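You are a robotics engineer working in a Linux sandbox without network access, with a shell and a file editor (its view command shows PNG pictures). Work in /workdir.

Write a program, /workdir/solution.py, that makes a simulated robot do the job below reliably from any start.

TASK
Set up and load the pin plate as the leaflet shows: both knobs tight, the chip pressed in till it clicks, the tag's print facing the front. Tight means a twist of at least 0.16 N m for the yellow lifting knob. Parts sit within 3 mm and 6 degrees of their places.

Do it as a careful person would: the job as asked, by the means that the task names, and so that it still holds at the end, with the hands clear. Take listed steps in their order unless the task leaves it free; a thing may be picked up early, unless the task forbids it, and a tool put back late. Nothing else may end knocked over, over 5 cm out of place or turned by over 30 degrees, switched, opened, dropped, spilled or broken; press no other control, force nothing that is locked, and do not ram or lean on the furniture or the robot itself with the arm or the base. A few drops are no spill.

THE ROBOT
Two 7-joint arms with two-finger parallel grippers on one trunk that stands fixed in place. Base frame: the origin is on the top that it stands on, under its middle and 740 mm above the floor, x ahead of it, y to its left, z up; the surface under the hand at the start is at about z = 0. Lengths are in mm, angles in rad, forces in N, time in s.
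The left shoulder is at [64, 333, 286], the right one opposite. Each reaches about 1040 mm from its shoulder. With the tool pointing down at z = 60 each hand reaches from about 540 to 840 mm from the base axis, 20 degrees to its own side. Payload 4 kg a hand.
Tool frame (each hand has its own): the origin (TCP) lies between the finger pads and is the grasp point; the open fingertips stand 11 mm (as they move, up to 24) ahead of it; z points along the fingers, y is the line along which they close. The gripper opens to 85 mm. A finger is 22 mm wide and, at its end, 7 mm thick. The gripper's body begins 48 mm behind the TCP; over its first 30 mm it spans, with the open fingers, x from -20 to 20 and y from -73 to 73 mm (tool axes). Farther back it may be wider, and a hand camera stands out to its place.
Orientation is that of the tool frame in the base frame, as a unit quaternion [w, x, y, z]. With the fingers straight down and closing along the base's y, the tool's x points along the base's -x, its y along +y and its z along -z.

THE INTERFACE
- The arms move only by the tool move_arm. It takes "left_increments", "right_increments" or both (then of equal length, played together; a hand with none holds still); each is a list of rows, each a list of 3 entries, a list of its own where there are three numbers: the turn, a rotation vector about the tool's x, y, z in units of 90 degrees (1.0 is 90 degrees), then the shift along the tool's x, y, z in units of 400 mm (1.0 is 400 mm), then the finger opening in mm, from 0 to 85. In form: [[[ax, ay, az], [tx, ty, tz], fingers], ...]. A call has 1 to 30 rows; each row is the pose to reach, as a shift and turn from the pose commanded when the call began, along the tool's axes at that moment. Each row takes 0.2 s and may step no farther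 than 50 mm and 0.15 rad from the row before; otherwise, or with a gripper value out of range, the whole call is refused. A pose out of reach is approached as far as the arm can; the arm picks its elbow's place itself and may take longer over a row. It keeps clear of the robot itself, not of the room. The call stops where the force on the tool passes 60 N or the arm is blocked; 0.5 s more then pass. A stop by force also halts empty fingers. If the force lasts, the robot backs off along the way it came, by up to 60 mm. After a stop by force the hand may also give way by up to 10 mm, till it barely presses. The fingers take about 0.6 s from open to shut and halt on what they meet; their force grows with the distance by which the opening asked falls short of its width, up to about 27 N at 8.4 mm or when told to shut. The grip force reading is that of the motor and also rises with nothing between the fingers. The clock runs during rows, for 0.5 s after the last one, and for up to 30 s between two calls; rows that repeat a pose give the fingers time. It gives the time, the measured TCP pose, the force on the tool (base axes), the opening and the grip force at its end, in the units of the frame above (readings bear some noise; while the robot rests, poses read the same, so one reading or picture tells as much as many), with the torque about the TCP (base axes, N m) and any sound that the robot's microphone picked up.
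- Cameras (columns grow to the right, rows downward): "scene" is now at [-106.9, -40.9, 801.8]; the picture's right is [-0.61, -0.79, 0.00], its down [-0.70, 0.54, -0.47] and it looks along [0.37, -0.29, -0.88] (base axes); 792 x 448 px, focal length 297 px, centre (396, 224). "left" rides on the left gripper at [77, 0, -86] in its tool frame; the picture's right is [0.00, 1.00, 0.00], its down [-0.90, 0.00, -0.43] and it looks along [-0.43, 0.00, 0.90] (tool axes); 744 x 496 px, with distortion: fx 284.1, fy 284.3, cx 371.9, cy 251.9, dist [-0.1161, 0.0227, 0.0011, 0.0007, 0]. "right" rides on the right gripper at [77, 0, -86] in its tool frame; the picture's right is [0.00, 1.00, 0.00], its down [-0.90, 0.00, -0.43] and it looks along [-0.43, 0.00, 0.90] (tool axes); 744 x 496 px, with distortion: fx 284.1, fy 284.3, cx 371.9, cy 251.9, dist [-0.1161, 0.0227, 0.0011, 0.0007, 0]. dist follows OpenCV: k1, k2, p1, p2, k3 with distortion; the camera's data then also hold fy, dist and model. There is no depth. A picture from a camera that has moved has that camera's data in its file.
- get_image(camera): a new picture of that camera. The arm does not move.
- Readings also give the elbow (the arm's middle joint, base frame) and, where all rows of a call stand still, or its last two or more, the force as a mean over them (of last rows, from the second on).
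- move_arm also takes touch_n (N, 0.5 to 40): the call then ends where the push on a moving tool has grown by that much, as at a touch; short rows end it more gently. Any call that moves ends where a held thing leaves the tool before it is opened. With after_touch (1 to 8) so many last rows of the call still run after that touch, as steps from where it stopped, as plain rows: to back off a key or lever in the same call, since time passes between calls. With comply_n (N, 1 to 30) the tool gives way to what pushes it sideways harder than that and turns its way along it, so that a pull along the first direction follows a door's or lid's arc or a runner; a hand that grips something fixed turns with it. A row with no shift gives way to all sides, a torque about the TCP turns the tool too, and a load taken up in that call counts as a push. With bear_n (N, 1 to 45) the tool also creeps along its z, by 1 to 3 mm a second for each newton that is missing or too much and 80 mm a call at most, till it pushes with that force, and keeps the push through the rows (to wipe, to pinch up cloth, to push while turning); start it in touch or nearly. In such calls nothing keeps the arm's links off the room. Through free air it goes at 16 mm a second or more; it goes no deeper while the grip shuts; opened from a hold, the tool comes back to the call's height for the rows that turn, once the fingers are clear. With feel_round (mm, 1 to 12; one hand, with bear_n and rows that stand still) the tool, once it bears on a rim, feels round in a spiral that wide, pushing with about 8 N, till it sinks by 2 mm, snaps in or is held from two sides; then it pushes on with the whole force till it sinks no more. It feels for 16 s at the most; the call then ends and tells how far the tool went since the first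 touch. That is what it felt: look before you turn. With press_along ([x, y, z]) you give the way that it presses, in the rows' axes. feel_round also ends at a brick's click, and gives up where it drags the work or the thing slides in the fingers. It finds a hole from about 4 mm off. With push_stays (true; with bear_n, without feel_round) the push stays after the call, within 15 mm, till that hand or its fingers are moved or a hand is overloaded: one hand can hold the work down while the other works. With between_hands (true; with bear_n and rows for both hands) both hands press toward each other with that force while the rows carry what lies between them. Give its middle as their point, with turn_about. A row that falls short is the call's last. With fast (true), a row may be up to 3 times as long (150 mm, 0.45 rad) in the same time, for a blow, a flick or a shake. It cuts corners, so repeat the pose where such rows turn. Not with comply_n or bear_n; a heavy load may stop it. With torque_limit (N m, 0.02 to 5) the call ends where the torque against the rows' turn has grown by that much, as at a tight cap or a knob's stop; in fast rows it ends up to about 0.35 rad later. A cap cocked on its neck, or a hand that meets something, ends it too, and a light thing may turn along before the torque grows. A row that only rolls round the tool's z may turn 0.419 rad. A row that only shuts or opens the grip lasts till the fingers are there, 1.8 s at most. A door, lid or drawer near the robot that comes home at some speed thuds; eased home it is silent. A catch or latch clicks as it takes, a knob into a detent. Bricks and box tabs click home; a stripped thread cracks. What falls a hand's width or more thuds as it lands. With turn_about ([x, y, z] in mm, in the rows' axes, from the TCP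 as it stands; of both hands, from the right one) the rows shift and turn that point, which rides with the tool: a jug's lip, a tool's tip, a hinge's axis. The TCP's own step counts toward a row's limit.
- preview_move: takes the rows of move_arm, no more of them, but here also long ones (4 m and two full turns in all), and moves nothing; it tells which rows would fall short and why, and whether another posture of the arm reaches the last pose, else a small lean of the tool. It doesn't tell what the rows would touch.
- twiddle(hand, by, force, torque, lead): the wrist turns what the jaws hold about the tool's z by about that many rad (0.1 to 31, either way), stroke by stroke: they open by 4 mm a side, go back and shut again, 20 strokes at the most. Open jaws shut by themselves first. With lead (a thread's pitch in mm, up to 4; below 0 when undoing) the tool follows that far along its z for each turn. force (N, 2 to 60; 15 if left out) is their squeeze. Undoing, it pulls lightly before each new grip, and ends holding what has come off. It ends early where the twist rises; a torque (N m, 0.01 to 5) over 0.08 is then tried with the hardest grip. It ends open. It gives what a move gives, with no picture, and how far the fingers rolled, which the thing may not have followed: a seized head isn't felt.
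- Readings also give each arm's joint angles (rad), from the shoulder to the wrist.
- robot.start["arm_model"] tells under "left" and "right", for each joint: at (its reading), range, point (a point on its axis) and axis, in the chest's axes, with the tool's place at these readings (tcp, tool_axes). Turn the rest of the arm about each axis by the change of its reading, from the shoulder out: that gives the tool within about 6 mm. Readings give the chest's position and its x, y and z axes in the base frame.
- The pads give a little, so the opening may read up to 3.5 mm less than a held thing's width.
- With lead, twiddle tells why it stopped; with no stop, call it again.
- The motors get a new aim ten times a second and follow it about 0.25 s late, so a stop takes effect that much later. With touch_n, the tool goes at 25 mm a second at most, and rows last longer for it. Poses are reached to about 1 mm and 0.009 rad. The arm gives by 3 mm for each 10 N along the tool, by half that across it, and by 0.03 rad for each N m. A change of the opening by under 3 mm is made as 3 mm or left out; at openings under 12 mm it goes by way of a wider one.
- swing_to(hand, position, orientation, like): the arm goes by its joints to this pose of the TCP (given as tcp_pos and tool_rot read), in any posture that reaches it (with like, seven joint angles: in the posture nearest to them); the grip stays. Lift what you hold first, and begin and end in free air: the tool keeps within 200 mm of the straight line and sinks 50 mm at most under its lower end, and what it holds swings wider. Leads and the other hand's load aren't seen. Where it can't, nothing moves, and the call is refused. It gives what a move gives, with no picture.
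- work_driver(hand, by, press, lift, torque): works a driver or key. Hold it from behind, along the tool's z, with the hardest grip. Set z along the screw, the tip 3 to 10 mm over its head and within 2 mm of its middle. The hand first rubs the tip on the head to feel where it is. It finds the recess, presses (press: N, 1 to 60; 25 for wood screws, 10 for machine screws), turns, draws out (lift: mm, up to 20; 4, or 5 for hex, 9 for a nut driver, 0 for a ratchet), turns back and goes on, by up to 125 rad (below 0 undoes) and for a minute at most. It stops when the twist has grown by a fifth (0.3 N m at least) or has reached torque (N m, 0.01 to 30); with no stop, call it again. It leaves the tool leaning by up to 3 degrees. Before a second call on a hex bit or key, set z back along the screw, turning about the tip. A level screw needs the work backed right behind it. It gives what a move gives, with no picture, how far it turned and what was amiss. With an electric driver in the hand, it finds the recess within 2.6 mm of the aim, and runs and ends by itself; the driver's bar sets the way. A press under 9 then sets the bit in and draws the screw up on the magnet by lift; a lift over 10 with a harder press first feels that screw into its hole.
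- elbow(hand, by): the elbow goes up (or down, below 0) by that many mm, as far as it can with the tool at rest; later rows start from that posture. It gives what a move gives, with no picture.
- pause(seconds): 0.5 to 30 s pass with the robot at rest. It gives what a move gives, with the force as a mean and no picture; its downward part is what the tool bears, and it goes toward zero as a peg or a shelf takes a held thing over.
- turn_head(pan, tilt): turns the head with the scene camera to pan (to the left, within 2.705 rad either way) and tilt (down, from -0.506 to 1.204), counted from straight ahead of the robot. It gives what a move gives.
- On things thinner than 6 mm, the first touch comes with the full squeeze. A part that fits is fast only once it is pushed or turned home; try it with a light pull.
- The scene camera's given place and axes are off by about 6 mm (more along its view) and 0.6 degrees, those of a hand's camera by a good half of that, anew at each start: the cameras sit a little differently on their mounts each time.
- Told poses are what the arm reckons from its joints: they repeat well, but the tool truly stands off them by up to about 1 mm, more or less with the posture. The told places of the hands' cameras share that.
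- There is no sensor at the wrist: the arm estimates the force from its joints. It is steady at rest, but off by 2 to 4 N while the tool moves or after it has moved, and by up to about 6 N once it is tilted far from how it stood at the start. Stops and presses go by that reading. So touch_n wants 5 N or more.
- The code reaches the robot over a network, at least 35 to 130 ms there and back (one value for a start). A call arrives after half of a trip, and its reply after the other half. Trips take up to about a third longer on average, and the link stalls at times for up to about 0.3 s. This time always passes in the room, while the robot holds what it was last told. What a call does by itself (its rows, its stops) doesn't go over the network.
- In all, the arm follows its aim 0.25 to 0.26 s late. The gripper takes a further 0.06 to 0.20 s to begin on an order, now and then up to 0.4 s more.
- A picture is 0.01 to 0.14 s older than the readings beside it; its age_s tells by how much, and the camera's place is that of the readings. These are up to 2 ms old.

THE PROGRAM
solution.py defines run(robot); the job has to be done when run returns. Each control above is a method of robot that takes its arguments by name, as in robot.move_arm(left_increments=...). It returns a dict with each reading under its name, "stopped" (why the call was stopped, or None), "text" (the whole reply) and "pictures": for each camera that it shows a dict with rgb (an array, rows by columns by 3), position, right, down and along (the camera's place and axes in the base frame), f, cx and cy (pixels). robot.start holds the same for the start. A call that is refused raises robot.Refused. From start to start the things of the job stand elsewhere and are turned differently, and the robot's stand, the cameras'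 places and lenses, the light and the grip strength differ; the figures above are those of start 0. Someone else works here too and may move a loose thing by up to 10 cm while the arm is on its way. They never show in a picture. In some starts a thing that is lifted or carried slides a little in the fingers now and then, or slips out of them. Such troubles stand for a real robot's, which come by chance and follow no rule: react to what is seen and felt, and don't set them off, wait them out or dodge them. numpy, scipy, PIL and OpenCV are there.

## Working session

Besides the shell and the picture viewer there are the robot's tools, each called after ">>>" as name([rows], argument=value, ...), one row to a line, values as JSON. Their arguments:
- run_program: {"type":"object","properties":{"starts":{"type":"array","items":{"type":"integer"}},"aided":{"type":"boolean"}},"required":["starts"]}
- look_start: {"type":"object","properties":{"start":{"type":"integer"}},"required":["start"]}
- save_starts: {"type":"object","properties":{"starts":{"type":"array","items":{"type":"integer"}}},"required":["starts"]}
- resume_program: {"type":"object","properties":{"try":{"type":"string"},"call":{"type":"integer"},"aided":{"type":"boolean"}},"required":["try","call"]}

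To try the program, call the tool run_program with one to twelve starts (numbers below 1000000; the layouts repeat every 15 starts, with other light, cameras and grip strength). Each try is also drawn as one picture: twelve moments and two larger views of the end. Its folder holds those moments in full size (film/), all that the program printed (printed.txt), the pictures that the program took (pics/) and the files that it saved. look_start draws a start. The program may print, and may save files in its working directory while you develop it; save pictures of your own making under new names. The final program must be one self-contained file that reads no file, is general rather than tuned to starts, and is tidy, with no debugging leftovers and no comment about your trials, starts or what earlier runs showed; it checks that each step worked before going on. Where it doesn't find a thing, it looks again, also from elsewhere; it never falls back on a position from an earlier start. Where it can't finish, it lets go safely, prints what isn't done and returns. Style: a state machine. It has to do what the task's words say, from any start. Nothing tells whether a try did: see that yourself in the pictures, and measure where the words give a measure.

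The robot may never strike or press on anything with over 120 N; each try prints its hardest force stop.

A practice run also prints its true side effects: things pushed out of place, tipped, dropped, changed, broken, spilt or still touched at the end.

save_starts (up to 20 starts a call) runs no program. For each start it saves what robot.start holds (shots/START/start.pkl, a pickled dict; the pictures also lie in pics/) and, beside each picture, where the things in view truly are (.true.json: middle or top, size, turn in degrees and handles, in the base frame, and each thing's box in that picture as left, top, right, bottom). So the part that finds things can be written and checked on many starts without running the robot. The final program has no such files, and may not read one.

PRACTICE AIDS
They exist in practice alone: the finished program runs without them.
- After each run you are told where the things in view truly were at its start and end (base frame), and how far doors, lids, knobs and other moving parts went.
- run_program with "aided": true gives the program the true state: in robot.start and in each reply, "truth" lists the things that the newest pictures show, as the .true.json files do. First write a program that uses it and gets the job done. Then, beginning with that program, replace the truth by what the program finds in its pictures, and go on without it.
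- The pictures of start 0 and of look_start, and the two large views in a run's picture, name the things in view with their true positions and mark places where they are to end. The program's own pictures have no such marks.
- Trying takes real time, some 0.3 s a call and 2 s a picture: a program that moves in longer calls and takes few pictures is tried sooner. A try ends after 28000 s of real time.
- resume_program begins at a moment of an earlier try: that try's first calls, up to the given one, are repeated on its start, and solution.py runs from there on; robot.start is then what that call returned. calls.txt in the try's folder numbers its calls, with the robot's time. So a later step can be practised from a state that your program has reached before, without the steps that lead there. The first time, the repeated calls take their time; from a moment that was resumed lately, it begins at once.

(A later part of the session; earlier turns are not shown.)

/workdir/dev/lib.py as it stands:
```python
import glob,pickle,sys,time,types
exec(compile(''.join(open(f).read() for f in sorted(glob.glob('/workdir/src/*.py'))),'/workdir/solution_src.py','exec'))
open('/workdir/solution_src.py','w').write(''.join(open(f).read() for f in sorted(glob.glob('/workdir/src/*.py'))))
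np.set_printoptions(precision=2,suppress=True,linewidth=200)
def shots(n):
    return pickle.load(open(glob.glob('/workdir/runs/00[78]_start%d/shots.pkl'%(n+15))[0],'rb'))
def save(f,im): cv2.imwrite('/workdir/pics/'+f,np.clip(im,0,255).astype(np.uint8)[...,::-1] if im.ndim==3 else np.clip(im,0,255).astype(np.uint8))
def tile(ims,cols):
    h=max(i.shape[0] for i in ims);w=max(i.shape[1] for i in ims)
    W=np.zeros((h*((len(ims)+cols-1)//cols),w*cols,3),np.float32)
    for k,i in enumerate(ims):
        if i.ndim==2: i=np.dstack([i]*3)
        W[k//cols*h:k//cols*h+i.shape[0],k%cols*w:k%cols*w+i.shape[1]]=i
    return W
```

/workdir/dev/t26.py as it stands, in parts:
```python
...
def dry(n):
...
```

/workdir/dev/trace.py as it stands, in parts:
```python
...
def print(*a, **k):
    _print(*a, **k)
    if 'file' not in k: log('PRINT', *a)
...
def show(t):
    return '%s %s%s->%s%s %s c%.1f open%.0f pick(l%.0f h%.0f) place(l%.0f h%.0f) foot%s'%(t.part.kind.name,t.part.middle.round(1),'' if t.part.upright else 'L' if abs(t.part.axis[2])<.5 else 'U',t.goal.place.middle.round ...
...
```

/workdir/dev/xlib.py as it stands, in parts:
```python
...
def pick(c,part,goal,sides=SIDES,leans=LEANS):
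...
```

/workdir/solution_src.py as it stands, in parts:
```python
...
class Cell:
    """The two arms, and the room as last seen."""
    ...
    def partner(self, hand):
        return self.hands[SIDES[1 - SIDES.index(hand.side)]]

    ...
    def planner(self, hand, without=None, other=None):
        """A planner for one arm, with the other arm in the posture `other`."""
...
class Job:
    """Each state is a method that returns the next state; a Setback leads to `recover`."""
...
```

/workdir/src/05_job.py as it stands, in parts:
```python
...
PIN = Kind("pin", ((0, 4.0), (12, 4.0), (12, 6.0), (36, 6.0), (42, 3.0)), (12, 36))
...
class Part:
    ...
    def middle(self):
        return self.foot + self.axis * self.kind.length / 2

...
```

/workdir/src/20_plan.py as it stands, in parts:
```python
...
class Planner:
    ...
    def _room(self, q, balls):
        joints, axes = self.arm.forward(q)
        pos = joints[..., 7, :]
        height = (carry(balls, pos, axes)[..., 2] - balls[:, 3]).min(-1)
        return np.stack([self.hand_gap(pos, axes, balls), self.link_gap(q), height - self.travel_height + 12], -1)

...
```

```bash
cd /workdir && cat src/60_job.py; cat dev/trace.py dev/x4.py dev/t26.py dev/fake.py dev/build.sh
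```

```text
# ------------------------------------------------------- the state machine

MOST_SETBACKS, MOST_TRANSFERS = 14, 60
PITCH = 1.25
# Well over the 0.16 N m asked for, as the wrist's torque reading is rough.
TIGHT = 0.33


class Job:
    """Each state is a method that returns the next state; a Setback leads to `recover`."""

    def __init__(self, robot):
        self.cell = Cell(robot)
        self.goals = []
        self.goal = self.transfer = None
        self.held = False
        self.setbacks = self.fruitless = self.transfers = 0

    def run(self):
        state = self.survey
        while state:
            try:
                state = state()
            except Setback as setback:
                print(f"{state.__name__}: {setback}")
                self.setbacks += 1
                self.fruitless += 1
                state = self.recover if self.setbacks <= MOST_SETBACKS + 2 else None
        self.report()

    def report(self):
        for goal in self.goals:
            if not goal.done:
                x, y = self.cell.plate.local(goal.place.foot)
                print(f"Not done: the {goal.place.kind.name} at ({x:.0f}, {y:.0f}) on the plate.")
        if not self.goals:
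            print("Nothing is done: the plate was not found.")
        elif all(goal.done for goal in self.goals):
            print("The pin plate is set up and loaded.")

    # ---- taking stock

    def survey(self):
        """Looks at everything afresh; after setbacks in a row, from other places."""
        cell = self.cell
        views = cell.look_around(70.0 * (self.fruitless > 1))
        if not self.goals:
            root = cell.hands["right"].arm.root
            self.goals = sorted(leaflet_goals(cell.plate), key=lambda goal: (goal.step, norm(goal.place.foot - root)))
        loose, cell.parts = self.loose(), []
        for part in loose:
            found, score = fit_resting(part, views, cell.plate, 2)
            if score > CERTAIN and not part.upright:
                cell.parts.append(found)
        for goal in self.goals:
            self._review(goal, views)
        for rack in rack_places(cell.plate):
            if fit_resting(rack.place, views, cell.plate, 1.5)[1] > SEEN and not self._taken(rack.place):
                cell.parts.append(read_tag(rack.place, views) if rack.place.kind is TAG else rack.place)
        for kind in (*BILLETS, KNOB, CHIP, TAG, PIN):
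            missing = sum(goal.place.kind is kind for goal in self.goals) - sum(part.kind is kind for part in cell.parts)
            if missing > 0:
                found = search(kind, missing, views, cell.plate, cell.bench, cell.parts)
                cell.parts += [read_tag(part, views) if kind is TAG else part for part in found]
        return self.leave if all(goal.done for goal in self.goals) else self.choose

    def loose(self):
        return [part for part in self.cell.parts if not any(goal.part is part for goal in self.goals)]

    def _taken(self, place):
        return any(part.kind is place.kind and overlap(place, part) for part in self.cell.parts)

    def _sighting(self, goal, views):
        """The part at a goal, anywhere from proud of it to home, and its agreement."""
        shifts = np.diag([1.2, 1.2, goal.proud / 2])
        return fit(goal.place.moved(goal.proud / 2 * UP), views, self.cell.plate, shifts)

    def _review(self, goal, views):
        """Notes whether the views show the goal filled."""
        part, score = self._sighting(goal, views)
        goal.part = None
        if score > (0.65 if goal.done else 1.0) * SEEN and not self._taken(goal.place):
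            part = read_tag(part, views) if part.kind is TAG else part
            self.cell.parts.append(part)
            if norm(turn_of(part.frame.T @ goal.place.frame)) < 0.5:
                goal.part = part
        goal.done = goal.part is not None and (goal.done or not goal.proud)

    def choose(self):
        """Takes up a goal of the earliest step that is not done."""
        waiting = [goal for goal in self.goals if not goal.done]
        if not waiting:
            return self.survey
        self.transfers += 1
        if self.transfers > MOST_TRANSFERS:
            return self.leave
        waiting = [goal for goal in waiting if goal.step == waiting[0].step]
        for goal in waiting:
            if goal.part:
                self.goal = goal
                return self.press if goal.place.kind is CHIP else self.tighten
        # Parts that do not stand upright need the most room, so they go first.
        for upright, plan, goal in itertools.product((False, True), (self.cell.plan, self.cell.relay), waiting):
            parts = [part for part in self.loose() if part.kind is goal.place.kind and part.upright == upright]
            self.transfer = plan(parts, goal)
            if self.transfer:
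                return self.fetch
        raise Setback(f"no {waiting[0].place.kind.name} is in sight and in reach")

    # ---- moving a part

    def fetch(self):
        """Closes in on the part with two looks, and grips it."""
        cell, transfer = self.cell, self.transfer
        hand, part, grasp = transfer.pick.hand, transfer.part, transfer.grasp
        cell.arrive(transfer.pick, transfer.opening)
        views = [cell.picture(hand)]
        pos, axes = self._sight_part(views, 7)
        tips = carry(hand_balls(transfer.opening), pos, axes)[:, 2].min() - 4
        hover = max((part.balls()[:, 2] + part.balls()[:, 3]).max() + 3 - tips, 15)
        hand.move(pos + hover * UP, axes)
        views.append(cell.picture(hand))
        pos, axes = self._sight_part(views, 3)
        hand.move(pos + hover * UP, axes)
        if hand.touch(pos, force=10) and hand.pos[2] > pos[2] + 2:
            raise Setback(f"the fingers met something at the {part.kind.name}")
        hand.grip(0)
        self._check_grip()
        self.held = True
        return self.lift

    def _sight_part(self, views, reach):
        """Finds the part again near where it was, and gives the tool pose that grips it."""
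        transfer, plate = self.transfer, self.cell.plate
        part, _ = fit_resting(transfer.part, views, plate, reach)
        if fit_resting(part, views[-1:], plate, 1)[1] < 0.9 * SEEN:
            raise Setback(f"the {part.kind.name} is not where it was")
        transfer.part.foot, transfer.part.frame = part.foot, part.frame
        pos, axes = transfer.grasp.poses(part)
        nearest = np.einsum("nij,ij->n", axes, transfer.pick.axes).argmax()
        return pos[nearest], axes[nearest]

    def _check_grip(self):
        transfer = self.transfer
        if not -4 < transfer.pick.hand.opening - transfer.grasp.width < 2.5:
            raise Setback(f"the jaws do not hold the {transfer.part.kind.name} as they should")

    def lift(self):
        hand = self.transfer.pick.hand
        pos = hand.aim[0]
        hand.move(pos + 16 * UP, step=6)
        hand.move(pos + self.transfer.pick.rise * UP)
        self._check_grip()
        return self.carry

    def carry(self):
        transfer = self.transfer
        hand = transfer.place.hand
        self.cell.go(hand, transfer.place.above, np.r_[hand_balls(hand.opening), transfer.grasp.part.balls()], transfer.part)
        self._check_grip()
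        return self.seat

    def seat(self):
        """Lowers the part till it bears, and feels for the hole if it stands on the rim."""
        transfer = self.transfer
        hand, goal = transfer.place.hand, transfer.goal
        aim = transfer.place.pos + self.cell.bias(hand, goal.place.middle) * (goal.step > 0)
        hand.heard = ""
        hand.move(aim + transfer.place.rise * UP, transfer.place.axes)
        touched = hand.touch(aim - 8 * UP)
        depth = goal.ground - goal.place.foot[2]
        if goal.proud:
            if goal.place.kind is KNOB:
                return self.thread
        elif touched and depth > 5 and hand.pos[2] - aim[2] > 0.5 * depth:
            hand.bear_down(12, 2, feel_round=4)
            if hand.pos[2] - aim[2] > 0.8 * depth:
                raise Setback(f"the {goal.place.kind.name} does not go in")
        return self.release

    def thread(self):
        """Starts the knob on its stud, and tries it with a light pull."""
        hand = self.transfer.place.hand
        hand.roll(STROKE / 2, sink=PITCH / 4)
        hand.move(hand.aim[0] + 4 * UP, step=2)
        pull = -hand.force[2]
        hand.move(hand.aim[0] - 4 * UP, step=2)
        if pull < 6:
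            raise Setback("the knob has not caught its thread")
        return self.release

    def release(self):
        """Lets go, and checks from above that the part stayed where it was put."""
        cell, transfer = self.cell, self.transfer
        hand, goal, part = transfer.place.hand, transfer.goal, transfer.part
        hand.grip(transfer.opening)
        self.held = False
        part.foot, part.frame = goal.entry.foot, goal.entry.frame
        self._rise(hand, transfer.place)
        view = cell.anchor(cell.picture(hand))
        if goal.step:
            found, score = self._sighting(goal, [view])
        else:
            found, score = fit_resting(part, [view], cell.plate, 12)
            part.foot, part.frame = found.foot, found.frame
        if score < 0.8 * SEEN:
            raise Setback(f"the {part.kind.name} did not stay where it was put")
        if goal.step:
            goal.part, goal.done = part, not goal.proud or part.kind is CHIP and "snap" in hand.heard
            self.fruitless = 0
        return self.choose

    @staticmethod
    def _rise(hand, station):
        hand.move(hand.aim[0] + 20 * UP, step=10)
        hand.move(station.pos + station.rise * UP)

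    # ---- making parts fast

    def press(self):
        """Presses the chip with the shut fingertips till it clicks. One that sinks
        to the pocket's floor without a click is upside down."""
        cell, goal = self.cell, self.goal
        station = cell.tip_station(goal.part, goal.place.head, 0, 0, np.radians([0, -10, 10, -20, 20]))
        hand = station.hand
        cell.arrive(station, 0)
        aim = station.pos + cell.bias(hand, goal.place.head)
        hand.heard = ""
        hand.move(aim + station.rise * UP, station.axes)
        if not hand.touch(aim - 4 * UP, force=6):
            raise Setback("the chip is not in its pocket")
        for force in (15, 22, 30):
            if "snap" not in hand.heard:
                hand.bear_down(force, 7)
        home = hand.pos[2] < aim[2] + 2.5
        self._rise(hand, station)
        if "snap" in hand.heard:
            goal.part.foot, goal.done = goal.place.foot, True
        elif home:
            flipped = goal.place.moved(np.zeros(3), vec(0, np.pi, 0))
            goal.part.foot, goal.part.frame, goal.part = flipped.foot, flipped.frame, None
        else:
            goal.part = None
        return self.choose

    def tighten(self):
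        """Runs the knob down stroke by stroke with a light grip, till it resists a firm one."""
        cell, goal = self.cell, self.goal
        opening = 2 * KNOB.radius + 12
        station = cell.tip_station(goal.part, vec(*goal.place.foot[:2], goal.ground + 3), 2 * KNOB.radius, opening, roll=STROKE)
        hand = station.hand
        cell.arrive(station, opening)
        aim = station.pos + cell.bias(hand, goal.place.head)
        hand.move(aim + station.rise * UP, station.axes)
        if hand.touch(aim, force=10):
            raise Setback("the fingers met something at the knob")
        stroke = next((angle for angle in STROKE * vec(1, 0.75, 0.5, 0.25) if hand.can_roll(angle)), None)
        if stroke is None:
            raise Setback("the wrist cannot turn the knob")
        start, frame = hand.aim
        for count in range(int(2 * np.pi * (goal.proud / PITCH + 4) / stroke)):
            if self._resists(hand):
                goal.part.foot, goal.done = goal.place.foot, True
                break
            hand.grip(2 * KNOB.radius - 3)
            rest = stroke - turn_of(frame.T @ hand.aim[1])[2]
            hand.roll(rest, sink=PITCH * rest / (2 * np.pi))
            hand.grip(opening)
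            # Each stroke starts at another part of the knob's lobes.
            hand.roll((count + 1) % 3 * np.pi / 12 - stroke, sink=hand.aim[0][2] - start[2])
        hand.grip(opening)
        self._rise(hand, station)
        if not goal.done:
            raise Setback("the knob does not get tight")
        return self.choose

    @staticmethod
    def _resists(hand):
        """Grips hard and turns by small steps: True if the twist stays over TIGHT for two of them."""
        hand.grip(0)
        if abs(hand.opening - 2 * KNOB.radius) > 4:
            raise Setback("the jaws do not hold the knob")
        slack, twists = hand.twist, []
        for _ in range(5):
            hand.roll(0.02)
            twists.append(hand.twist - slack)
            if len(twists) > 1 and not TIGHT / 2 < min(twists[-2:]) < TIGHT:
                break
        return min(twists[-2:]) >= TIGHT

    # ---- when something has gone wrong, and at the end

    def recover(self):
        """Sets down what is still held, and gets both hands up and open."""
        cell, transfer = self.cell, self.transfer
        hand = transfer and transfer.pick.hand
        self.held = self.held and hand.opening > 2
        if self.held and self.fruitless < 4 and self.setbacks <= MOST_SETBACKS:
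            hand.move(hand.aim[0] + max(transfer.place.pos[2] + transfer.place.rise - hand.pos[2], 0) * UP, step=10)
            frames = [transfer.goal.place.frame, transfer.part.frame]
            for halt in cell.halts(transfer.part, frames):
                places = cell.holding(hand, transfer.part, transfer.grasp, transfer.opening, halt.place)
                if places:
                    transfer.goal, transfer.place = halt, min(places, key=lambda place: place.cost_from(hand.joints))
                    return self.carry
        if self.held:
            self.held = False
            hand.touch(hand.aim[0] - min(hand.pos[2], 110) * UP)
        for hand in cell.hands.values():
            low = cell.travel_height + 4 - (carry(hand_balls(hand.opening), hand.pos, hand.axes)[:, 2].min() - 4)
            if hand.asked < hand.opening - 1:
                hand.grip(hand.opening + 10)
            if low > 3:
                hand.move(hand.aim[0] + low * UP, step=10)
        return self.survey if self.setbacks <= MOST_SETBACKS and self.fruitless < 6 else self.leave

    def leave(self):
        for hand in self.cell.hands.values():
            self.cell.park(hand)
        return None


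def run(robot):
    Job(robot).run()


# ======== development tracing (not part of the final program)
import pickle, time, types
np.set_printoptions(precision=2, suppress=True, linewidth=250)
LOG = open('log.txt', 'a')
COUNT = [0]
def log(*a):
    print(*a, file=LOG, flush=True)
_print = print
def print(*a, **k):
    _print(*a, **k)
    if 'file' not in k: log('PRINT', *a)
def lean_of(ax): return np.degrees(np.arcsin(ax[2,0])),np.degrees(np.arctan2(ax[0,1],-ax[1,1]))
def show(t):
    return '%s %s%s->%s%s %s c%.1f open%.0f pick(l%.0f h%.0f) place(l%.0f h%.0f) foot%s'%(t.part.kind.name,t.part.middle.round(1),'' if t.part.upright else 'L' if abs(t.part.axis[2])<.5 else 'U',t.goal.place.middle.round(1),'' if t.goal.step else ' RELAY'+('' if t.goal.place.upright else ' lying'),t.pick.hand.side,t.cost,t.opening,*lean_of(t.pick.axes),*lean_of(t.place.axes),t.grasp.part.foot)
TRUTH = [None]
def truth_near(p, d=45):
    t = TRUTH[0] or []; t = t['things'] if isinstance(t, dict) else t
    return [(o['name'], o['centre'], o['tilt'], o['yaw']) for o in t if norm(np.array(o['centre']) - p) < d and 'plate' not in o['name'] and 'rack' not in o['name']]
_call = Hand.call
def call(self, control, **a):
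    r = _call(self, control, **a); COUNT[0] += 1
    if 'truth' in r: TRUTH[0] = r['truth']
    opts = {k: v for k, v in a.items() if k in ('touch_n', 'bear_n', 'feel_round', 'torque_limit')}
    rows = a.get(self.side + '_increments')
    extra = [l for l in r['text'].split('\n') if l and not l.startswith(('stopped', 'left_', 'right_', 'chest', 'head', 'clock', 'truth', 'left joints', 'right joints'))]
    if control == 'get_image':
        p = r['pictures'][self.side]
        log('    %d t%.0f picture %d' % (COUNT[0], self.readings['clock'], len(PICS)), self.side, 'truth', truth_near(self.pos - 20 * UP, 90) if len(truth_near(self.pos - 20 * UP, 90)) < 3 else '...')
        PICS.append(1)
        pickle.dump((self.side, p, types.SimpleNamespace(pos=self.pos, axes=self.axes, opening=self.opening, side=self.side), r.get('truth')), open('p%03d.pkl' % (len(PICS) - 1), 'wb'))
    else:
        log('    %d t%.0f' % (COUNT[0], r['clock']), control[:5], self.side[0], len(rows) if rows else '', opts or '', 'pos', self.pos, 'F', self.force, 'T', np.array(self._read('ft_torque')), 'op', self.opening, 'gf', self._read('gripper_force'), 'q', self.joints if control == 'swing_to' or opts else '', r['stopped'] or '', ' | '.join(extra)[:300])
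    return r
PICS = []
Hand.call = call
def traced(name):
    f = getattr(Job, name)
    def g(self):
        t0 = time.process_time()
        log(name.upper() + (' ' + show(self.transfer) if name == 'fetch' else ''))
        try:
            return f(self)
        finally:
            if name == 'survey':
                log('  plate', self.cell.plate, self.cell.mounts, self.cell.bench and self.cell.bench.leaflet)
                log('  parts', [(p.kind.name[:3], p.middle.round().astype(int).tolist(), round(p.axis[2])) for p in self.cell.parts])
                log('  done', [int(g.done) for g in self.goals], 'cpu %.1f' % (time.process_time() - t0))
            if name == 'choose':
                c = self.cell
                pickle.dump(dict(plate=(c.plate.origin, c.plate.yaw), mounts=c.mounts, bench=c.bench.__dict__, parts=[(p.kind.name, p.foot, p.frame) for p in c.parts],
                    goals=[(g.place.kind.name, g.place.foot, g.done, c.parts.index(g.part) if g.part else None) for g in self.goals]), open('state%04d.pkl' % COUNT[0], 'wb'))
    g.__name__ = name
    setattr(Job, name, g)
for _n in 'survey choose fetch lift carry seat thread release press tighten recover leave'.split():
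    if hasattr(Job, _n): traced(_n)
_bias = Cell.bias
def bias(self, hand, point):
    b = _bias(self, hand, point); log('  bias', b, 'at', point); return b
Cell.bias = bias
_sp = Job._sight_part
def sight_part(self, views, reach):
    was = self.transfer.part.middle
    try:
        return _sp(self, views, reach)
    finally:
        p = self.transfer.part
        log('  sighted', p.middle, 'moved', p.middle - was, 'score %.2f' % fit_resting(p, views[-1:], self.cell.plate, 1)[1], truth_near(was, 20))
Job._sight_part = sight_part
_sg = Job._sighting
def sighting(self, goal, views):
    r = _sg(self, goal, views)
    if len(views) == 1 or r[1] > 0.2: log('  sighting', goal.place.kind.name, goal.place.middle, 'score %.2f' % r[1], r[0].middle - goal.place.middle, truth_near(goal.place.middle, 20) if len(views) == 1 else '')
    return r
Job._sighting = sighting
_can = Hand.can_roll
def can_roll(self, angle):
    COUNT[0] += 1
    r = _can(self, angle); log('    %d preview' % COUNT[0], angle, r); return r
Hand.can_roll = can_roll
KINDS = {k.name: k for k in (PIN, TAG, CHIP, KNOB, BRASS, ALUMINIUM)}
def restore(robot, run_name, call, state=None):
    st = pickle.load(open('/workdir/shots/0/start.pkl', 'rb'))
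    r = robot.pause(seconds=0.5); COUNT[0] = call + 1
    st.update(r)
    try: robot.start = st
    except Exception: robot.start.update(st)
    J = Job(robot); c = J.cell
    s = pickle.load(open('/workdir/runs/%s/state%04d.pkl' % (run_name, state or call), 'rb'))
    c.plate = Plate(*s['plate']); c.mounts = s['mounts']; c.bench = Bench.__new__(Bench); c.bench.__dict__.update(s['bench'])
    c.parts = [Part(KINDS[k], f, m) for k, f, m in s['parts']]
    G = leaflet_goals(c.plate)
    for k, f, done, i in s['goals']:
        g = min(G, key=lambda g: norm(g.place.foot - f)); g.done = done; g.part = None if i is None else c.parts[i]; J.goals.append(g)
    return J
def steps(J, state, until):
    while state and not until(state):
        try: state = state()
        except Setback as e:
            print(state.__name__, e); J.setbacks += 1; state = J.recover if J.setbacks < 3 else None
    return state
def run(robot):
    c=Cell(robot)
    for side,cases in (('right',[(180,56),(165,56),(180,45),(0,-34),(0,-45),(30,-34),(-30,-34)]),('left',[(15,-11),(-150,45),(-135,34),(-120,34),(-90,34),(0,-22),(45,-11),(180,45)])):
        h=c.hands[side];c.park(c.partner(h));h.grip(12)
        for hd,ln in cases:
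            ax=tool_axes(np.radians(hd),np.radians(ln));g=make_grasp(PIN,np.radians(ln),0.,[(Part(PIN,vec(0,0,8)),20.)],0)
            res=[];q0=None
            for x in (175,160,150,143,137,131,125,119,113,107):
                pos=vec(x,-338,85)-ax@g.part.foot
                q,ok=h.arm.inverse(np.tile(pos,(len(STYLES),1)),np.tile(ax,(len(STYLES),1,1)),STYLES)
                P=c.planner(h,other=c.partner(h).joints)
                cost=np.where(ok&(h.arm.slack(q).min(-1)>0.02)&(P.link_gap(q)>0),np.abs(STYLES[:,0])+0.3*(STYLES[:,1]<0)+.5*(STYLES[:,2]<0),99)
                if cost.min()>50: res.append((x,'noik'));continue
                q=q[cost.argmin()];balls=hand_balls(12)
                m=carry(balls,pos,ax);d=np.hypot(m[:,0]-60,m[:,1]+330)-balls[:,3]
                if d.min()<50: break
                try:
                    if q0 is None: c.go(h,q,balls)
                    else: h.swing(q)
                    q0=q;res.append((x,round(d.min(),1),int(d.argmin()),'ok'))
                except Setback as e:
                    pv=robot.preview_move(**{side+'_increments':h.rows(h.line(pos,ax))})['text'] if q0 is not None else ''
                    res.append((x,round(d.min(),1),int(d.argmin()),str(e)[-45:],pv[:230]))
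                    if sum(len(r)>4 for r in res)>2: break
            log('CASE',side,hd,ln,[r for r in res if len(r)==4][-1:],[r for r in res if len(r)!=4])
            if q0 is not None: h.move(h.aim[0]+vec(40,0,20))
    log([(i,b) for i,b in enumerate(hand_balls(12).round().tolist())][:22])
# offline dry run of the planning over a layout
exec(open('/workdir/dev/slib.py').read())
def dry(n):
    st=pickle.load(open('/workdir/shots/%d/start.pkl'%n,'rb'))
    J=Job(types.SimpleNamespace(start=st));c=J.cell
    pl,V=survey_views(n);c.plate=pl;c.bench=Bench(V,pl,[vec(0,0,0),vec(60,-330,0)]);c.look_around=lambda s:V
    def setq(h,q):
        p,a=h.arm.forward(q);c.readings[h.side+'_joint angles']=q;c.readings[h.side+'_tcp_pos']=p[7]
    for h in c.hands.values(): setq(h,c.parking[h.side]);h.swing=(lambda q,h=h:(setq(h,q),vias.append(1)));h.grip=lambda o:0
    J.survey();print('layout',n,len(c.parts));flip=n in(0,12)
    while not all(g.done for g in J.goals):
        t0=time.time();vias=[];s=J.choose()
        if s==J.fetch:
            t=J.transfer;c.arrive(t.pick,t.opening);c.go(t.pick.hand,t.place.above,np.r_[hand_balls(t.grasp.width),t.grasp.part.balls()],t.part)
            print('  ',show(t),'swings',len(vias),'%.1fs'%(time.time()-t0),flush=True)
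            t.part.foot,t.part.frame=t.goal.entry.foot,t.goal.entry.frame
            if t.goal.step: t.goal.part=t.part;t.goal.done=not t.goal.proud
        else:
            g=J.goal
            if s==J.press: stn=c.tip_station(g.part,g.place.head,0,0,np.radians([0,-10,10,-20,20]))
            else: stn=c.tip_station(g.part,vec(*g.place.foot[:2],g.ground+3),29.2,41.2,roll=STROKE)
            c.arrive(stn,42);print('     ',s.__name__,stn.hand.side,'c%.1f'%stn.cost,np.round(lean_of(stn.axes)),stn.above)
            if s==J.press and flip:
                flip=False;f=g.place.moved(np.zeros(3),vec(0,np.pi,0));g.part.foot,g.part.frame,g.part=f.foot,f.frame,None
            else: g.done=True;g.part.foot=g.place.foot
for n in map(int,sys.argv[1:]):
    try: dry(n)
    except Setback as e: print('SETBACK',e)
T=pickle.load(open('/workdir/dev/truth.pkl','rb'))
KN={'nest pin':PIN,'green order tag':TAG,'blue data chip':CHIP,'yellow lifting knob':KNOB,'brass billet':BRASS,'aluminium billet':ALUMINIUM}
def true_parts(L):
    P=[]
    for o in L:
        k=KN.get(o['name'])
        if not k: continue
        c=np.array(o['centre'])
        if o['tilt'] in(0,180): P.append(Part(k,c-UP*k.length/2))
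        else:
            ry=np.round((c[1]+130)/520)*520-130 if abs(c[1]+686)>3 else -750
            f=about(2,np.sign(c[1]-ry)*np.pi/2)@about(1,np.pi/2);P.append(Part(k,c-f[:,2]*21,f))
    return P
def lean_of(ax): return np.degrees(np.arcsin(ax[2,0])),np.degrees(np.arctan2(ax[0,1],-ax[1,1]))
def show(t):
    if t is None: return 'NONE'
    return '%s %s%s->%s%s %s c%.1f open%.0f pick(l%.0f h%.0f) place(l%.0f h%.0f) foot%s'%(t.part.kind.name,t.part.middle[:2].round(),'' if t.part.upright else 'L' if abs(t.part.axis[2])<.5 else 'U',t.goal.place.middle[:2].round(),'' if t.goal.step else ' RELAY'+('' if t.goal.place.upright else ' lying'),t.pick.hand.side,t.cost,t.opening,*lean_of(t.pick.axes),*lean_of(t.place.axes),t.grasp.part.foot)
#!/bin/sh
# usage: dev/build.sh [extra files...]  -> solution.py
cd /workdir && cat src/*.py "$@" > solution.py && python3 -m py_compile solution.py && rm -rf __pycache__ && wc -l solution.py
```

```bash
cd /workdir && ls; ls runs | tail -30; ls runs/017_start38 | head -20; ls *.png 2>/dev/null; ls /tmp/*.png 2>/dev/null | head -50
```

```text
dev
pics
runs
shots
solution.py
solution_src.py
src
start0
007_start16
007_start17
007_start18
007_start19
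007_start20
007_start21
007_start22
008_start23
008_start24
008_start25
008_start26
008_start27
008_start28
008_start29
009_start0
010_start0
011_start15
011_start4
011_start6
012_start4
013_start4
014_start15
015_start15
016_start30
016_start32
016_start38
017_start30
017_start32
017_start38
018_start30
calls.txt
film
film.png
log.txt
p000.pkl
p001.pkl
p002.pkl
p003.pkl
p004.pkl
p005.pkl
p006.pkl
p007.pkl
p008.pkl
p009.pkl
p010.pkl
p011.pkl
p012.pkl
p013.pkl
p014.pkl
p015.pkl
```

```bash
cd /workdir && cat dev/t30.py dev/slib.py; OPENBLAS_NUM_THREADS=1 timeout 500 python3 dev/t26.py 7
```

```text
exec(open('/workdir/dev/slib.py').read())
n=int(sys.argv[1])
st=pickle.load(open('/workdir/shots/%d/start.pkl'%n,'rb'))
J=Job(types.SimpleNamespace(start=st));c=J.cell
pl,V=survey_views(n);c.plate=pl;c.bench=Bench(V,pl,[vec(0,0,0),vec(60,-330,0)]);c.look_around=lambda s:V
J.survey();J.choose();t=J.transfer;print(show(t));print(c.bench.leaflet,[(p.kind.name,p.middle) for p in c.parts if p.kind not in(PIN,)])
h=t.pick.hand
P=c.planner(h,t.part,c.parking['left']);balls=np.r_[hand_balls(t.grasp.width),t.grasp.part.balls()]
print(c.parking['right'],t.pick.above,t.place.above)
print(P._room(np.array([c.parking['right'],t.pick.above,t.place.above]),balls))
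print(P.path(c.parking['right'],t.pick.above,hand_balls(24)))
print(P.path(t.pick.above,t.place.above,balls))
print(P._room(np.linspace(t.pick.above,t.place.above,20),balls))
exec(open('/workdir/dev/lib.py').read());exec(open('/workdir/dev/fake.py').read())
CAL=pickle.load(open('/workdir/dev/cal.pkl','rb'))
def survey_views(n):
    o,y,m=CAL[n];pl=Plate(o,y);V=[]
    for c,p,h,t,j in shots(n):
        if h is None: continue
        h.side=c;v=View(p,h,m[c]);v.holes=spot_holes(v,pl,PLATE_HOLES,3.);settle(v,pl,m[c]);v.joints=j;V.append(v)
    return pl,V
def true_plate(n): return vec(200,{1:-440,8:-490,9:-490}.get(n,-390),0)
def in_plate(pl,n,p): return pl.at((p-true_plate(n))[:2],p[2])
def crop(v,p,r,size):
    u=v.project(p);d=norm(p-v.origin);s=r*v.focal[0]/d
    M=np.float32([[2*s/size,0,u[0]-s],[0,2*s/size,u[1]-s]])
    return cv2.warpAffine(v.rgb,M,(size,size),flags=cv2.INTER_CUBIC|cv2.WARP_INVERSE_MAP)
layout 7 20
   pin [ 296. -198.]L->[ 354. -348.] RELAY lying left c2.6 open24 pick(l11 h-92) place(l11 h-90) foot[-22.   0.  17.] swings 2 18.1s
   pin [ 354. -348.]L->[ 131. -338.] right c4.4 open24 pick(l-34 h-90) place(l56 h180) foot[-20.   0.  39.] swings 4 0.7s
   pin [ 286. -113.]->[ 165. -319.] left c2.0 open24 pick(l34 h180) place(l34 h-165) foot[-19.   0.  37.] swings 4 4.4s
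   pin [ 249. -149.]->[ 165. -358.] left c2.8 open24 pick(l22 h-150) place(l22 h-135) foot[-14.   0.  39.] swings 2 9.1s
   pin [ 250. -113.]->[ 139. -418.] left c2.0 open24 pick(l34 h180) place(l34 h-150) foot[-19.   0.  37.] swings 3 2.7s
   pin [ 213. -632.]->[ 139. -467.] right c2.7 open24 pick(l-22 h-60) place(l-22 h-60) foot[14.  0. 39.] swings 3 8.4s
   pin [ 213. -668.]->[ 182. -442.] right c2.4 open24 pick(l-22 h-0) place(l-22 h-30) foot[14.  0. 39.] swings 3 7.5s
   pin [ 213. -148.]->[ 231. -314.] left c1.5 open24 pick(l0 h135) place(l0 h135) foot[ 0.  0. 39.] swings 3 2.5s
   pin [ 214. -112.]->[ 231. -363.] left c1.4 open24 pick(l11 h180) place(l11 h-135) foot[-7.  0. 40.] swings 2 1.6s
   pin [ 249. -633.]->[ 222. -442.] right c2.1 open24 pick(l-11 h-45) place(l-11 h-30) foot[ 7.  0. 40.] swings 3 4.1s
   pin [ 285. -633.]->[ 274. -339.] right c1.8 open24 pick(l-11 h-90) place(l-11 h-15) foot[ 7.  0. 40.] swings 2 2.7s
   pin [ 285. -669.]->[ 256. -423.] right c1.8 open24 pick(l-11 h-15) place(l-11 h-0) foot[ 7.  0. 40.] swings 2 1.5s
   pin [ 249. -669.]->[ 256. -462.] right c1.5 open24 pick(l-11 h-45) place(l-11 h-60) foot[ 7.  0. 40.] swings 2 0.8s
SETBACK the left arm has no clear way
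```

```bash
cd /workdir; cat > dev/t32.py <<'EOF'
src=open('/workdir/dev/t26.py').read().split('for n in map')[0]
exec(src)
_go=Cell.go
def go(self,hand,q,balls,without=None):
    try: _go(self,hand,q,balls,without)
    except Setback:
        P=self.planner(hand,without,self.partner(hand).joints)
        print('FAIL',hand.side,hand.joints,q,'other',self.partner(hand).joints)
        print(P._room(np.linspace(hand.joints,q,15),balls))
        print([ (p.kind.name,p.middle.round()) for p in self.parts if p.kind is not PIN])
        pickle.dump((hand.side,hand.joints,q,balls,self.partner(hand).joints,[(p.kind.name,p.foot,p.frame) for p in self.parts if p is not without]),open('/tmp/fail.pkl','wb'))
        raise
Cell.go=go
_ch=Job.choose
def choose(self):
    s=_ch(self)
    if s==self.fetch: print('next',show(self.transfer),self.transfer.pick.above,self.transfer.place.above)
    return s
Job.choose=choose
dry(int(sys.argv[1]))
EOF
OPENBLAS_NUM_THREADS=1 timeout 500 python3 dev/t32.py 7 2>&1 | tail -32
```

```text
   pin [ 285. -669.]->[ 256. -423.] right c1.8 open24 pick(l-11 h-15) place(l-11 h-0) foot[ 7.  0. 40.] swings 2 1.5s
next pin [ 249. -669.]->[ 256. -462.] right c1.5 open24 pick(l-11 h-45) place(l-11 h-60) foot[ 7.  0. 40.] [-1.03  0.55  0.    1.79  0.06  0.99  0.21] [-0.69  0.29  0.    2.27 -0.1   0.76 -0.28]
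   pin [ 249. -669.]->[ 256. -462.] right c1.5 open24 pick(l-11 h-45) place(l-11 h-60) foot[ 7.  0. 40.] swings 2 0.7s
next knob [ -39. -187.]->[ 199. -260.] left c2.3 open41 pick(l0 h-75) place(l0 h-0) foot[ 0.  0. 27.] [ 1.52  0.75 -0.4   1.49  0.33  0.98 -0.71] [ 1.34  0.87 -0.    1.14  0.    1.13 -1.34]
FAIL left [ 1.52  0.75 -0.4   1.49  0.33  0.98 -0.71] [ 1.34  0.87 -0.    1.14  0.    1.13 -1.34] other [-1.38  0.15  0.    1.61 -0.    1.38 -0.37]
[[ 12.58  50.02  14.  ]
 [ -7.22  54.49  12.92]
 [-22.6   39.47  11.98]
 [-36.54  25.74  11.2 ]
 [-40.43  13.19  10.57]
 [-43.96   2.85  10.1 ]
 [-38.08  -4.58   9.81]
 [-28.35  -8.46   9.68]
 [-34.23  -8.37   9.73]
 [-30.38  -4.38   9.97]
 [-21.38   3.01  10.39]
 [ -4.89  13.1   11.  ]
 [ 14.9   25.18  11.8 ]
 [ 25.6   38.66  12.8 ]
 [ 34.65  53.13  14.  ]]
[('tag', array([ 169., -650.,   27.])), ('brass billet', array([ 343., -231.,   30.])), ('brass billet', array([ 337., -772.,   30.])), ('aluminium billet', array([ 145., -812.,   30.])), ('aluminium billet', array([  83., -237.,   30.])), ('knob', array([ -39., -187.,   15.])), ('knob', array([  84., -526.,   15.])), ('chip', array([ 171., -131.,   26.]))]
Traceback (most recent call last):
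  File "/workdir/dev/t32.py", line 20, in <module>
    dry(int(sys.argv[1]))
    ~~~^^^^^^^^^^^^^^^^^^
  File "<string>", line 14, in dry
  File "/workdir/dev/t32.py", line 5, in go
    try: _go(self,hand,q,balls,without)
         ~~~^^^^^^^^^^^^^^^^^^^^^^^^^^^
  File "/workdir/solution_src.py", line 1200, in go
    raise Setback(f"the {hand.side} arm has no clear way")
Setback: the left arm has no clear way
```

```bash
cd /workdir && awk '/FETCH chip/{f=1} f{print} /FETCH knob/{if(f)exit}' runs/017_start38/log.txt | cut -c1-260 | grep -v "swing\|picture" | head -70
```

```text
FETCH chip [ 161.8 -231.1   25.5]->[ 266.2 -361.9   22. ] left c1.8 open36 pick(l22 h-165) place(l22 h-135) foot[-14.   0.  34.]
    249 t469 move_ l 2  pos [406.  413.4 333.9] F [ 0.2  0.2 -0.3] T [-0.02  0.27  0.07] op 36.4 gf 0.0 q   
  sighted [ 161.75 -230.79   25.51] moved [-0.06  0.33  0.  ] score 0.59 []
    252 t474 move_ l 2  pos [ 162.  -231.7   69.9] F [-0.2 -0.1 -0.8] T [ 0.02  0.23 -0.08] op 36.4 gf 0.1 q   
  sighted [ 161.66 -230.66   25.51] moved [-0.09  0.14  0.  ] score 0.64 []
    254 t475 move_ l 1  pos [ 162.  -231.2   69.8] F [-0.2  0.  -0.8] T [ 0.01  0.23 -0.06] op 36.4 gf 0.0 q   
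    255 t477 move_ l 5 {'touch_n': 10} pos [ 161.7 -230.5   51.4] F [-0.4  0.   0.7] T [ 0.07 -0.02  0.08] op 36.4 gf 0.0 q [ 1.17  0.92 -0.02  1.36 -0.46  0.96  1.98]  
    256 t478 move_ l 2  pos [ 161.7 -230.7   52.5] F [-0.5  0.1  0.2] T [-0.04  0.04  0.05] op 23.6 gf 44.2 q   
LIFT
    257 t479 move_ l 3  pos [ 161.6 -230.4   68.3] F [-1.1  0.4 -0.1] T [-0.09  0.17  0.28] op 23.6 gf 43.5 q   
    258 t480 move_ l 2  pos [ 161.5 -230.6  121.2] F [-0.1  0.5  0. ] T [-0.09  0.09 -0.09] op 23.6 gf 43.7 q   
CARRY
SEAT
  bias [0.03 0.33 0.11] at [ 266.17 -361.93   22.01]
    261 t484 move_ l 1  pos [ 266.2 -361.7  121.1] F [-0.2  1.5  0.2] T [-0.12  0.16  0.09] op 23.6 gf 44.3 q   
    262 t488 move_ l 19 {'touch_n': 8.0} pos [ 265.8 -361.2   55.5] F [-0.7 -0.2  1.9] T [0.19 0.04 0.12] op 23.6 gf 43.7 q [ 1.11  1.15 -0.04  0.81 -0.38  1.08  1.39] stopped in row 19 (left hand): the force on the tool changed by as much as was asked; the co
RELEASE
    263 t489 move_ l 2  pos [ 266.4 -361.8   55.1] F [-0.9 -0.5  1. ] T [0.19 0.   0.1 ] op 36.4 gf 0.1 q   
    264 t490 move_ l 3  pos [ 266.4 -361.6   75.7] F [0.2 0.7 0.1] T [-0.05  0.32  0.04] op 36.4 gf 0.1 q   
    265 t491 move_ l 2  pos [ 265.6 -361.8  120.4] F [-0.2 -0.4  0.2] T [0.   0.26 0.09] op 36.4 gf 0.0 q   
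  sighting chip [ 266.17 -361.93   22.01] score 0.62 [0.31 0.47 5.96] []
CHOOSE
PRESS
    267 t493 move_ l 2  pos [ 265.6 -362.   120.3] F [-0.1 -0.3  0.3] T [-0.02  0.26  0.1 ] op 0.0 gf 32.3 q   
  bias [0.36 0.56 0.35] at [ 266.17 -361.93   32.01]
    270 t496 move_ l 1  pos [ 262.9 -367.5  105.3] F [1.1 1.2 1.1] T [-0.07  0.32  0.1 ] op 0.0 gf 33.0 q   
    271 t499 move_ l 13 {'touch_n': 6} pos [ 262.5 -367.9   64.2] F [0.1 0.1 1.9] T [ 0.03  0.37 -0.13] op 0.0 gf 32.9 q [ 1.23  1.17  0.01  0.67 -0.15  1.19  0.92] stopped in row 13 (left hand): the force on the tool changed by as much as was asked; the comma
    272 t501 move_ l 7 {'bear_n': 15} pos [ 263.  -369.2   62.2] F [-1.8  3.  15.3] T [ 0.09  0.41 -0.04] op 0.0 gf 32.4 q [ 1.23  1.17  0.01  0.68 -0.15  1.18  0.92]  
    273 t503 move_ l 7 {'bear_n': 22} pos [ 262.7 -369.5   61.7] F [-3.   7.1 22.8] T [ 0.23  0.43 -0.02] op 0.0 gf 33.8 q [ 1.23  1.17  0.    0.67 -0.15  1.18  0.92]  
    274 t505 move_ l 7 {'bear_n': 30} pos [ 262.5 -370.    61.2] F [-4.2 10.3 31.1] T [0.55 0.45 0.01] op 0.0 gf 34.1 q [ 1.23  1.17  0.    0.68 -0.15  1.18  0.92]  
    275 t506 move_ l 3  pos [ 262.5 -370.    61.5] F [-0.8 -3.2  5.7] T [-0.17  0.39 -0.03] op 0.0 gf 32.8 q   
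    276 t507 move_ l 1  pos [ 263.8 -365.1   80.4] F [-0.6  0.   1.4] T [0.05 0.01 0.01] op 0.0 gf 32.9 q   
CHOOSE
FETCH chip [ 266.2 -361.9   28. ]->[ 266.2 -361.9   22. ] left c0.3 open36 pick(l11 h-120) place(l11 h-120) foot[-8.  0. 35.]
    277 t510 move_ l 2  pos [ 263.6 -365.3   80.6] F [-0.7  0.3  1.2] T [0.   0.04 0.03] op 36.0 gf 0.0 q   
  sighted [ 264.96 -364.77   28.01] moved [-1.21 -2.84  0.  ] score 0.51 []
    280 t512 move_ l 2  pos [ 264.4 -365.6   71.4] F [ 0.8 -0.7  0.8] T [0.24 0.15 0.11] op 36.0 gf 0.1 q   
  sighted [ 264.84 -364.85   28.01] moved [-0.13 -0.07  0.  ] score 0.48 []
    282 t513 move_ l 1  pos [ 264.5 -365.3   71.5] F [ 0.7 -0.7  0.9] T [0.26 0.16 0.12] op 36.0 gf 0.1 q   
    283 t515 move_ l 5 {'touch_n': 10} pos [ 264.2 -365.5   53.5] F [-0.6 -0.3  1.7] T [ 0.04 -0.02  0.07] op 36.0 gf 0.2 q [ 1.21  1.16 -0.02  0.72 -0.14  1.14  0.93]  
    284 t516 move_ l 2  pos [ 264.2 -365.4   53.7] F [-1.   0.3  2.3] T [ 0.04 -0.06  0.07] op 24.0 gf 43.5 q   
LIFT
    285 t517 move_ l 3  pos [ 264.7 -365.9   70.2] F [ 0.7 -0.1 -0.3] T [0.07 0.3  0.01] op 24.0 gf 44.0 q   
    286 t518 move_ l 2  pos [ 264.4 -365.7  120.6] F [ 1.2 -0.3 -0.3] T [ 0.04  0.4  -0.04] op 24.0 gf 44.3 q   
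CARRY
SEAT
  bias [0.29 0.32 0.21] at [ 266.17 -361.93   22.01]
    289 t520 move_ l 1  pos [ 266.3 -362.6  120.5] F [ 0.8 -0.4 -0.3] T [ 0.1   0.4  -0.07] op 24.0 gf 43.9 q   
    290 t524 move_ l 19 {'touch_n': 8.0} pos [ 264.7 -363.4   55. ] F [ 0.3 -0.2  1.4] T [-0.12  0.41  0.03] op 24.0 gf 43.6 q [ 1.22  1.15 -0.01  0.75 -0.16  1.12  0.94] stopped in row 19 (left hand): the force on the tool changed by as much as was asked; the
RELEASE
    291 t526 move_ l 2  pos [ 266.2 -362.8   54.2] F [0.2 1.  0.2] T [-0.03  0.29  0.12] op 36.4 gf 0.0 q   
    292 t527 move_ l 3  pos [ 266.  -362.5   74.5] F [ 0.8 -0.8 -0.2] T [0.19 0.45 0.02] op 36.4 gf 0.1 q   
    293 t528 move_ l 2  pos [ 266.  -362.3  120. ] F [ 0.3 -0.5  0.2] T [ 0.1   0.19 -0.18] op 36.4 gf 0.0 q   
  sighting chip [ 266.17 -361.93   22.01] score 0.40 [-1.01 -0.28  0.58] []
CHOOSE
PRESS
    295 t529 move_ l 2  pos [ 265.9 -362.7  119.8] F [ 0.3 -0.4  0.3] T [ 0.14  0.21 -0.15] op 0.0 gf 31.1 q   
  bias [0.12 0.51 0.31] at [ 266.17 -361.93   32.01]
    298 t531 move_ l 1  pos [ 262.9 -367.9  105.2] F [1.2 1.  0.4] T [-0.08  0.29  0.06] op 0.0 gf 30.7 q   
    299 t534 move_ l 13 {'touch_n': 6} pos [ 263.1 -367.9   66.1] F [0.5 0.6 1.5] T [0.13 0.03 0.03] op 0.0 gf 33.9 q [ 1.23  1.17 -0.01  0.66 -0.13  1.21  0.91] stopped in row 13 (left hand): the force on the tool changed by as much as was asked; the commande
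    300 t536 move_ l 7 {'bear_n': 15} pos [ 260.4 -372.2   58.9] F [-0.9 -2.9  9.4] T [-0.08  0.32  0.05] op 0.0 gf 33.7 q [ 1.23  1.18 -0.02  0.67 -0.13  1.18  0.91]  heard: snap
    301 t538 move_ l 3  pos [ 262.7 -367.3   68.8] F [-0.1  1.  -0.2] T [ 0.03  0.18 -0.08] op 0.0 gf 31.2 q   
    302 t538 move_ l 1  pos [ 264.9 -363.5   96.1] F [ 0.5  0.3 -0.5] T [-0.07  0.2  -0.05] op 0.0 gf 31.2 q   
CHOOSE
FETCH tag [ 169.9 -749.9   26.5]->[ 132.  -611.8   30.5] right c0.9 open15 pick(l0 h-90) place(l0 h-90) foot[ 0.  0. 40.]
    304 t546 move_ r 2  pos [ 133.8 -694.1  333.6] F [-1.7  1.5 -1.8] T [-0.16 -0.21  0.08] op 15.2 gf 0.0 q   
  sighted [ 169.86 -749.72   26.51] moved [-0.07  0.15  0.  ] score 0.57 [('green order tag', [170.0, -750.0, 27.0], 0, 90.0)]
    307 t550 move_ r 2  pos [ 169.7 -749.7   81.2] F [-1.8  0.9 -0.1] T [-0.05 -0.11  0.05] op 15.2 gf 0.1 q   
  sighted [ 169.77 -749.71   26.51] moved [-0.09  0.01  0.  ] score 0.62 [('green order tag', [170.0, -750.0, 27.0], 0, 90.0)]
    309 t551 move_ r 1  pos [ 169.7 -749.5   81.3] F [-1.8  0.5  0. ] T [ 0.01 -0.12  0.06] op 15.2 gf 0.0 q   
```

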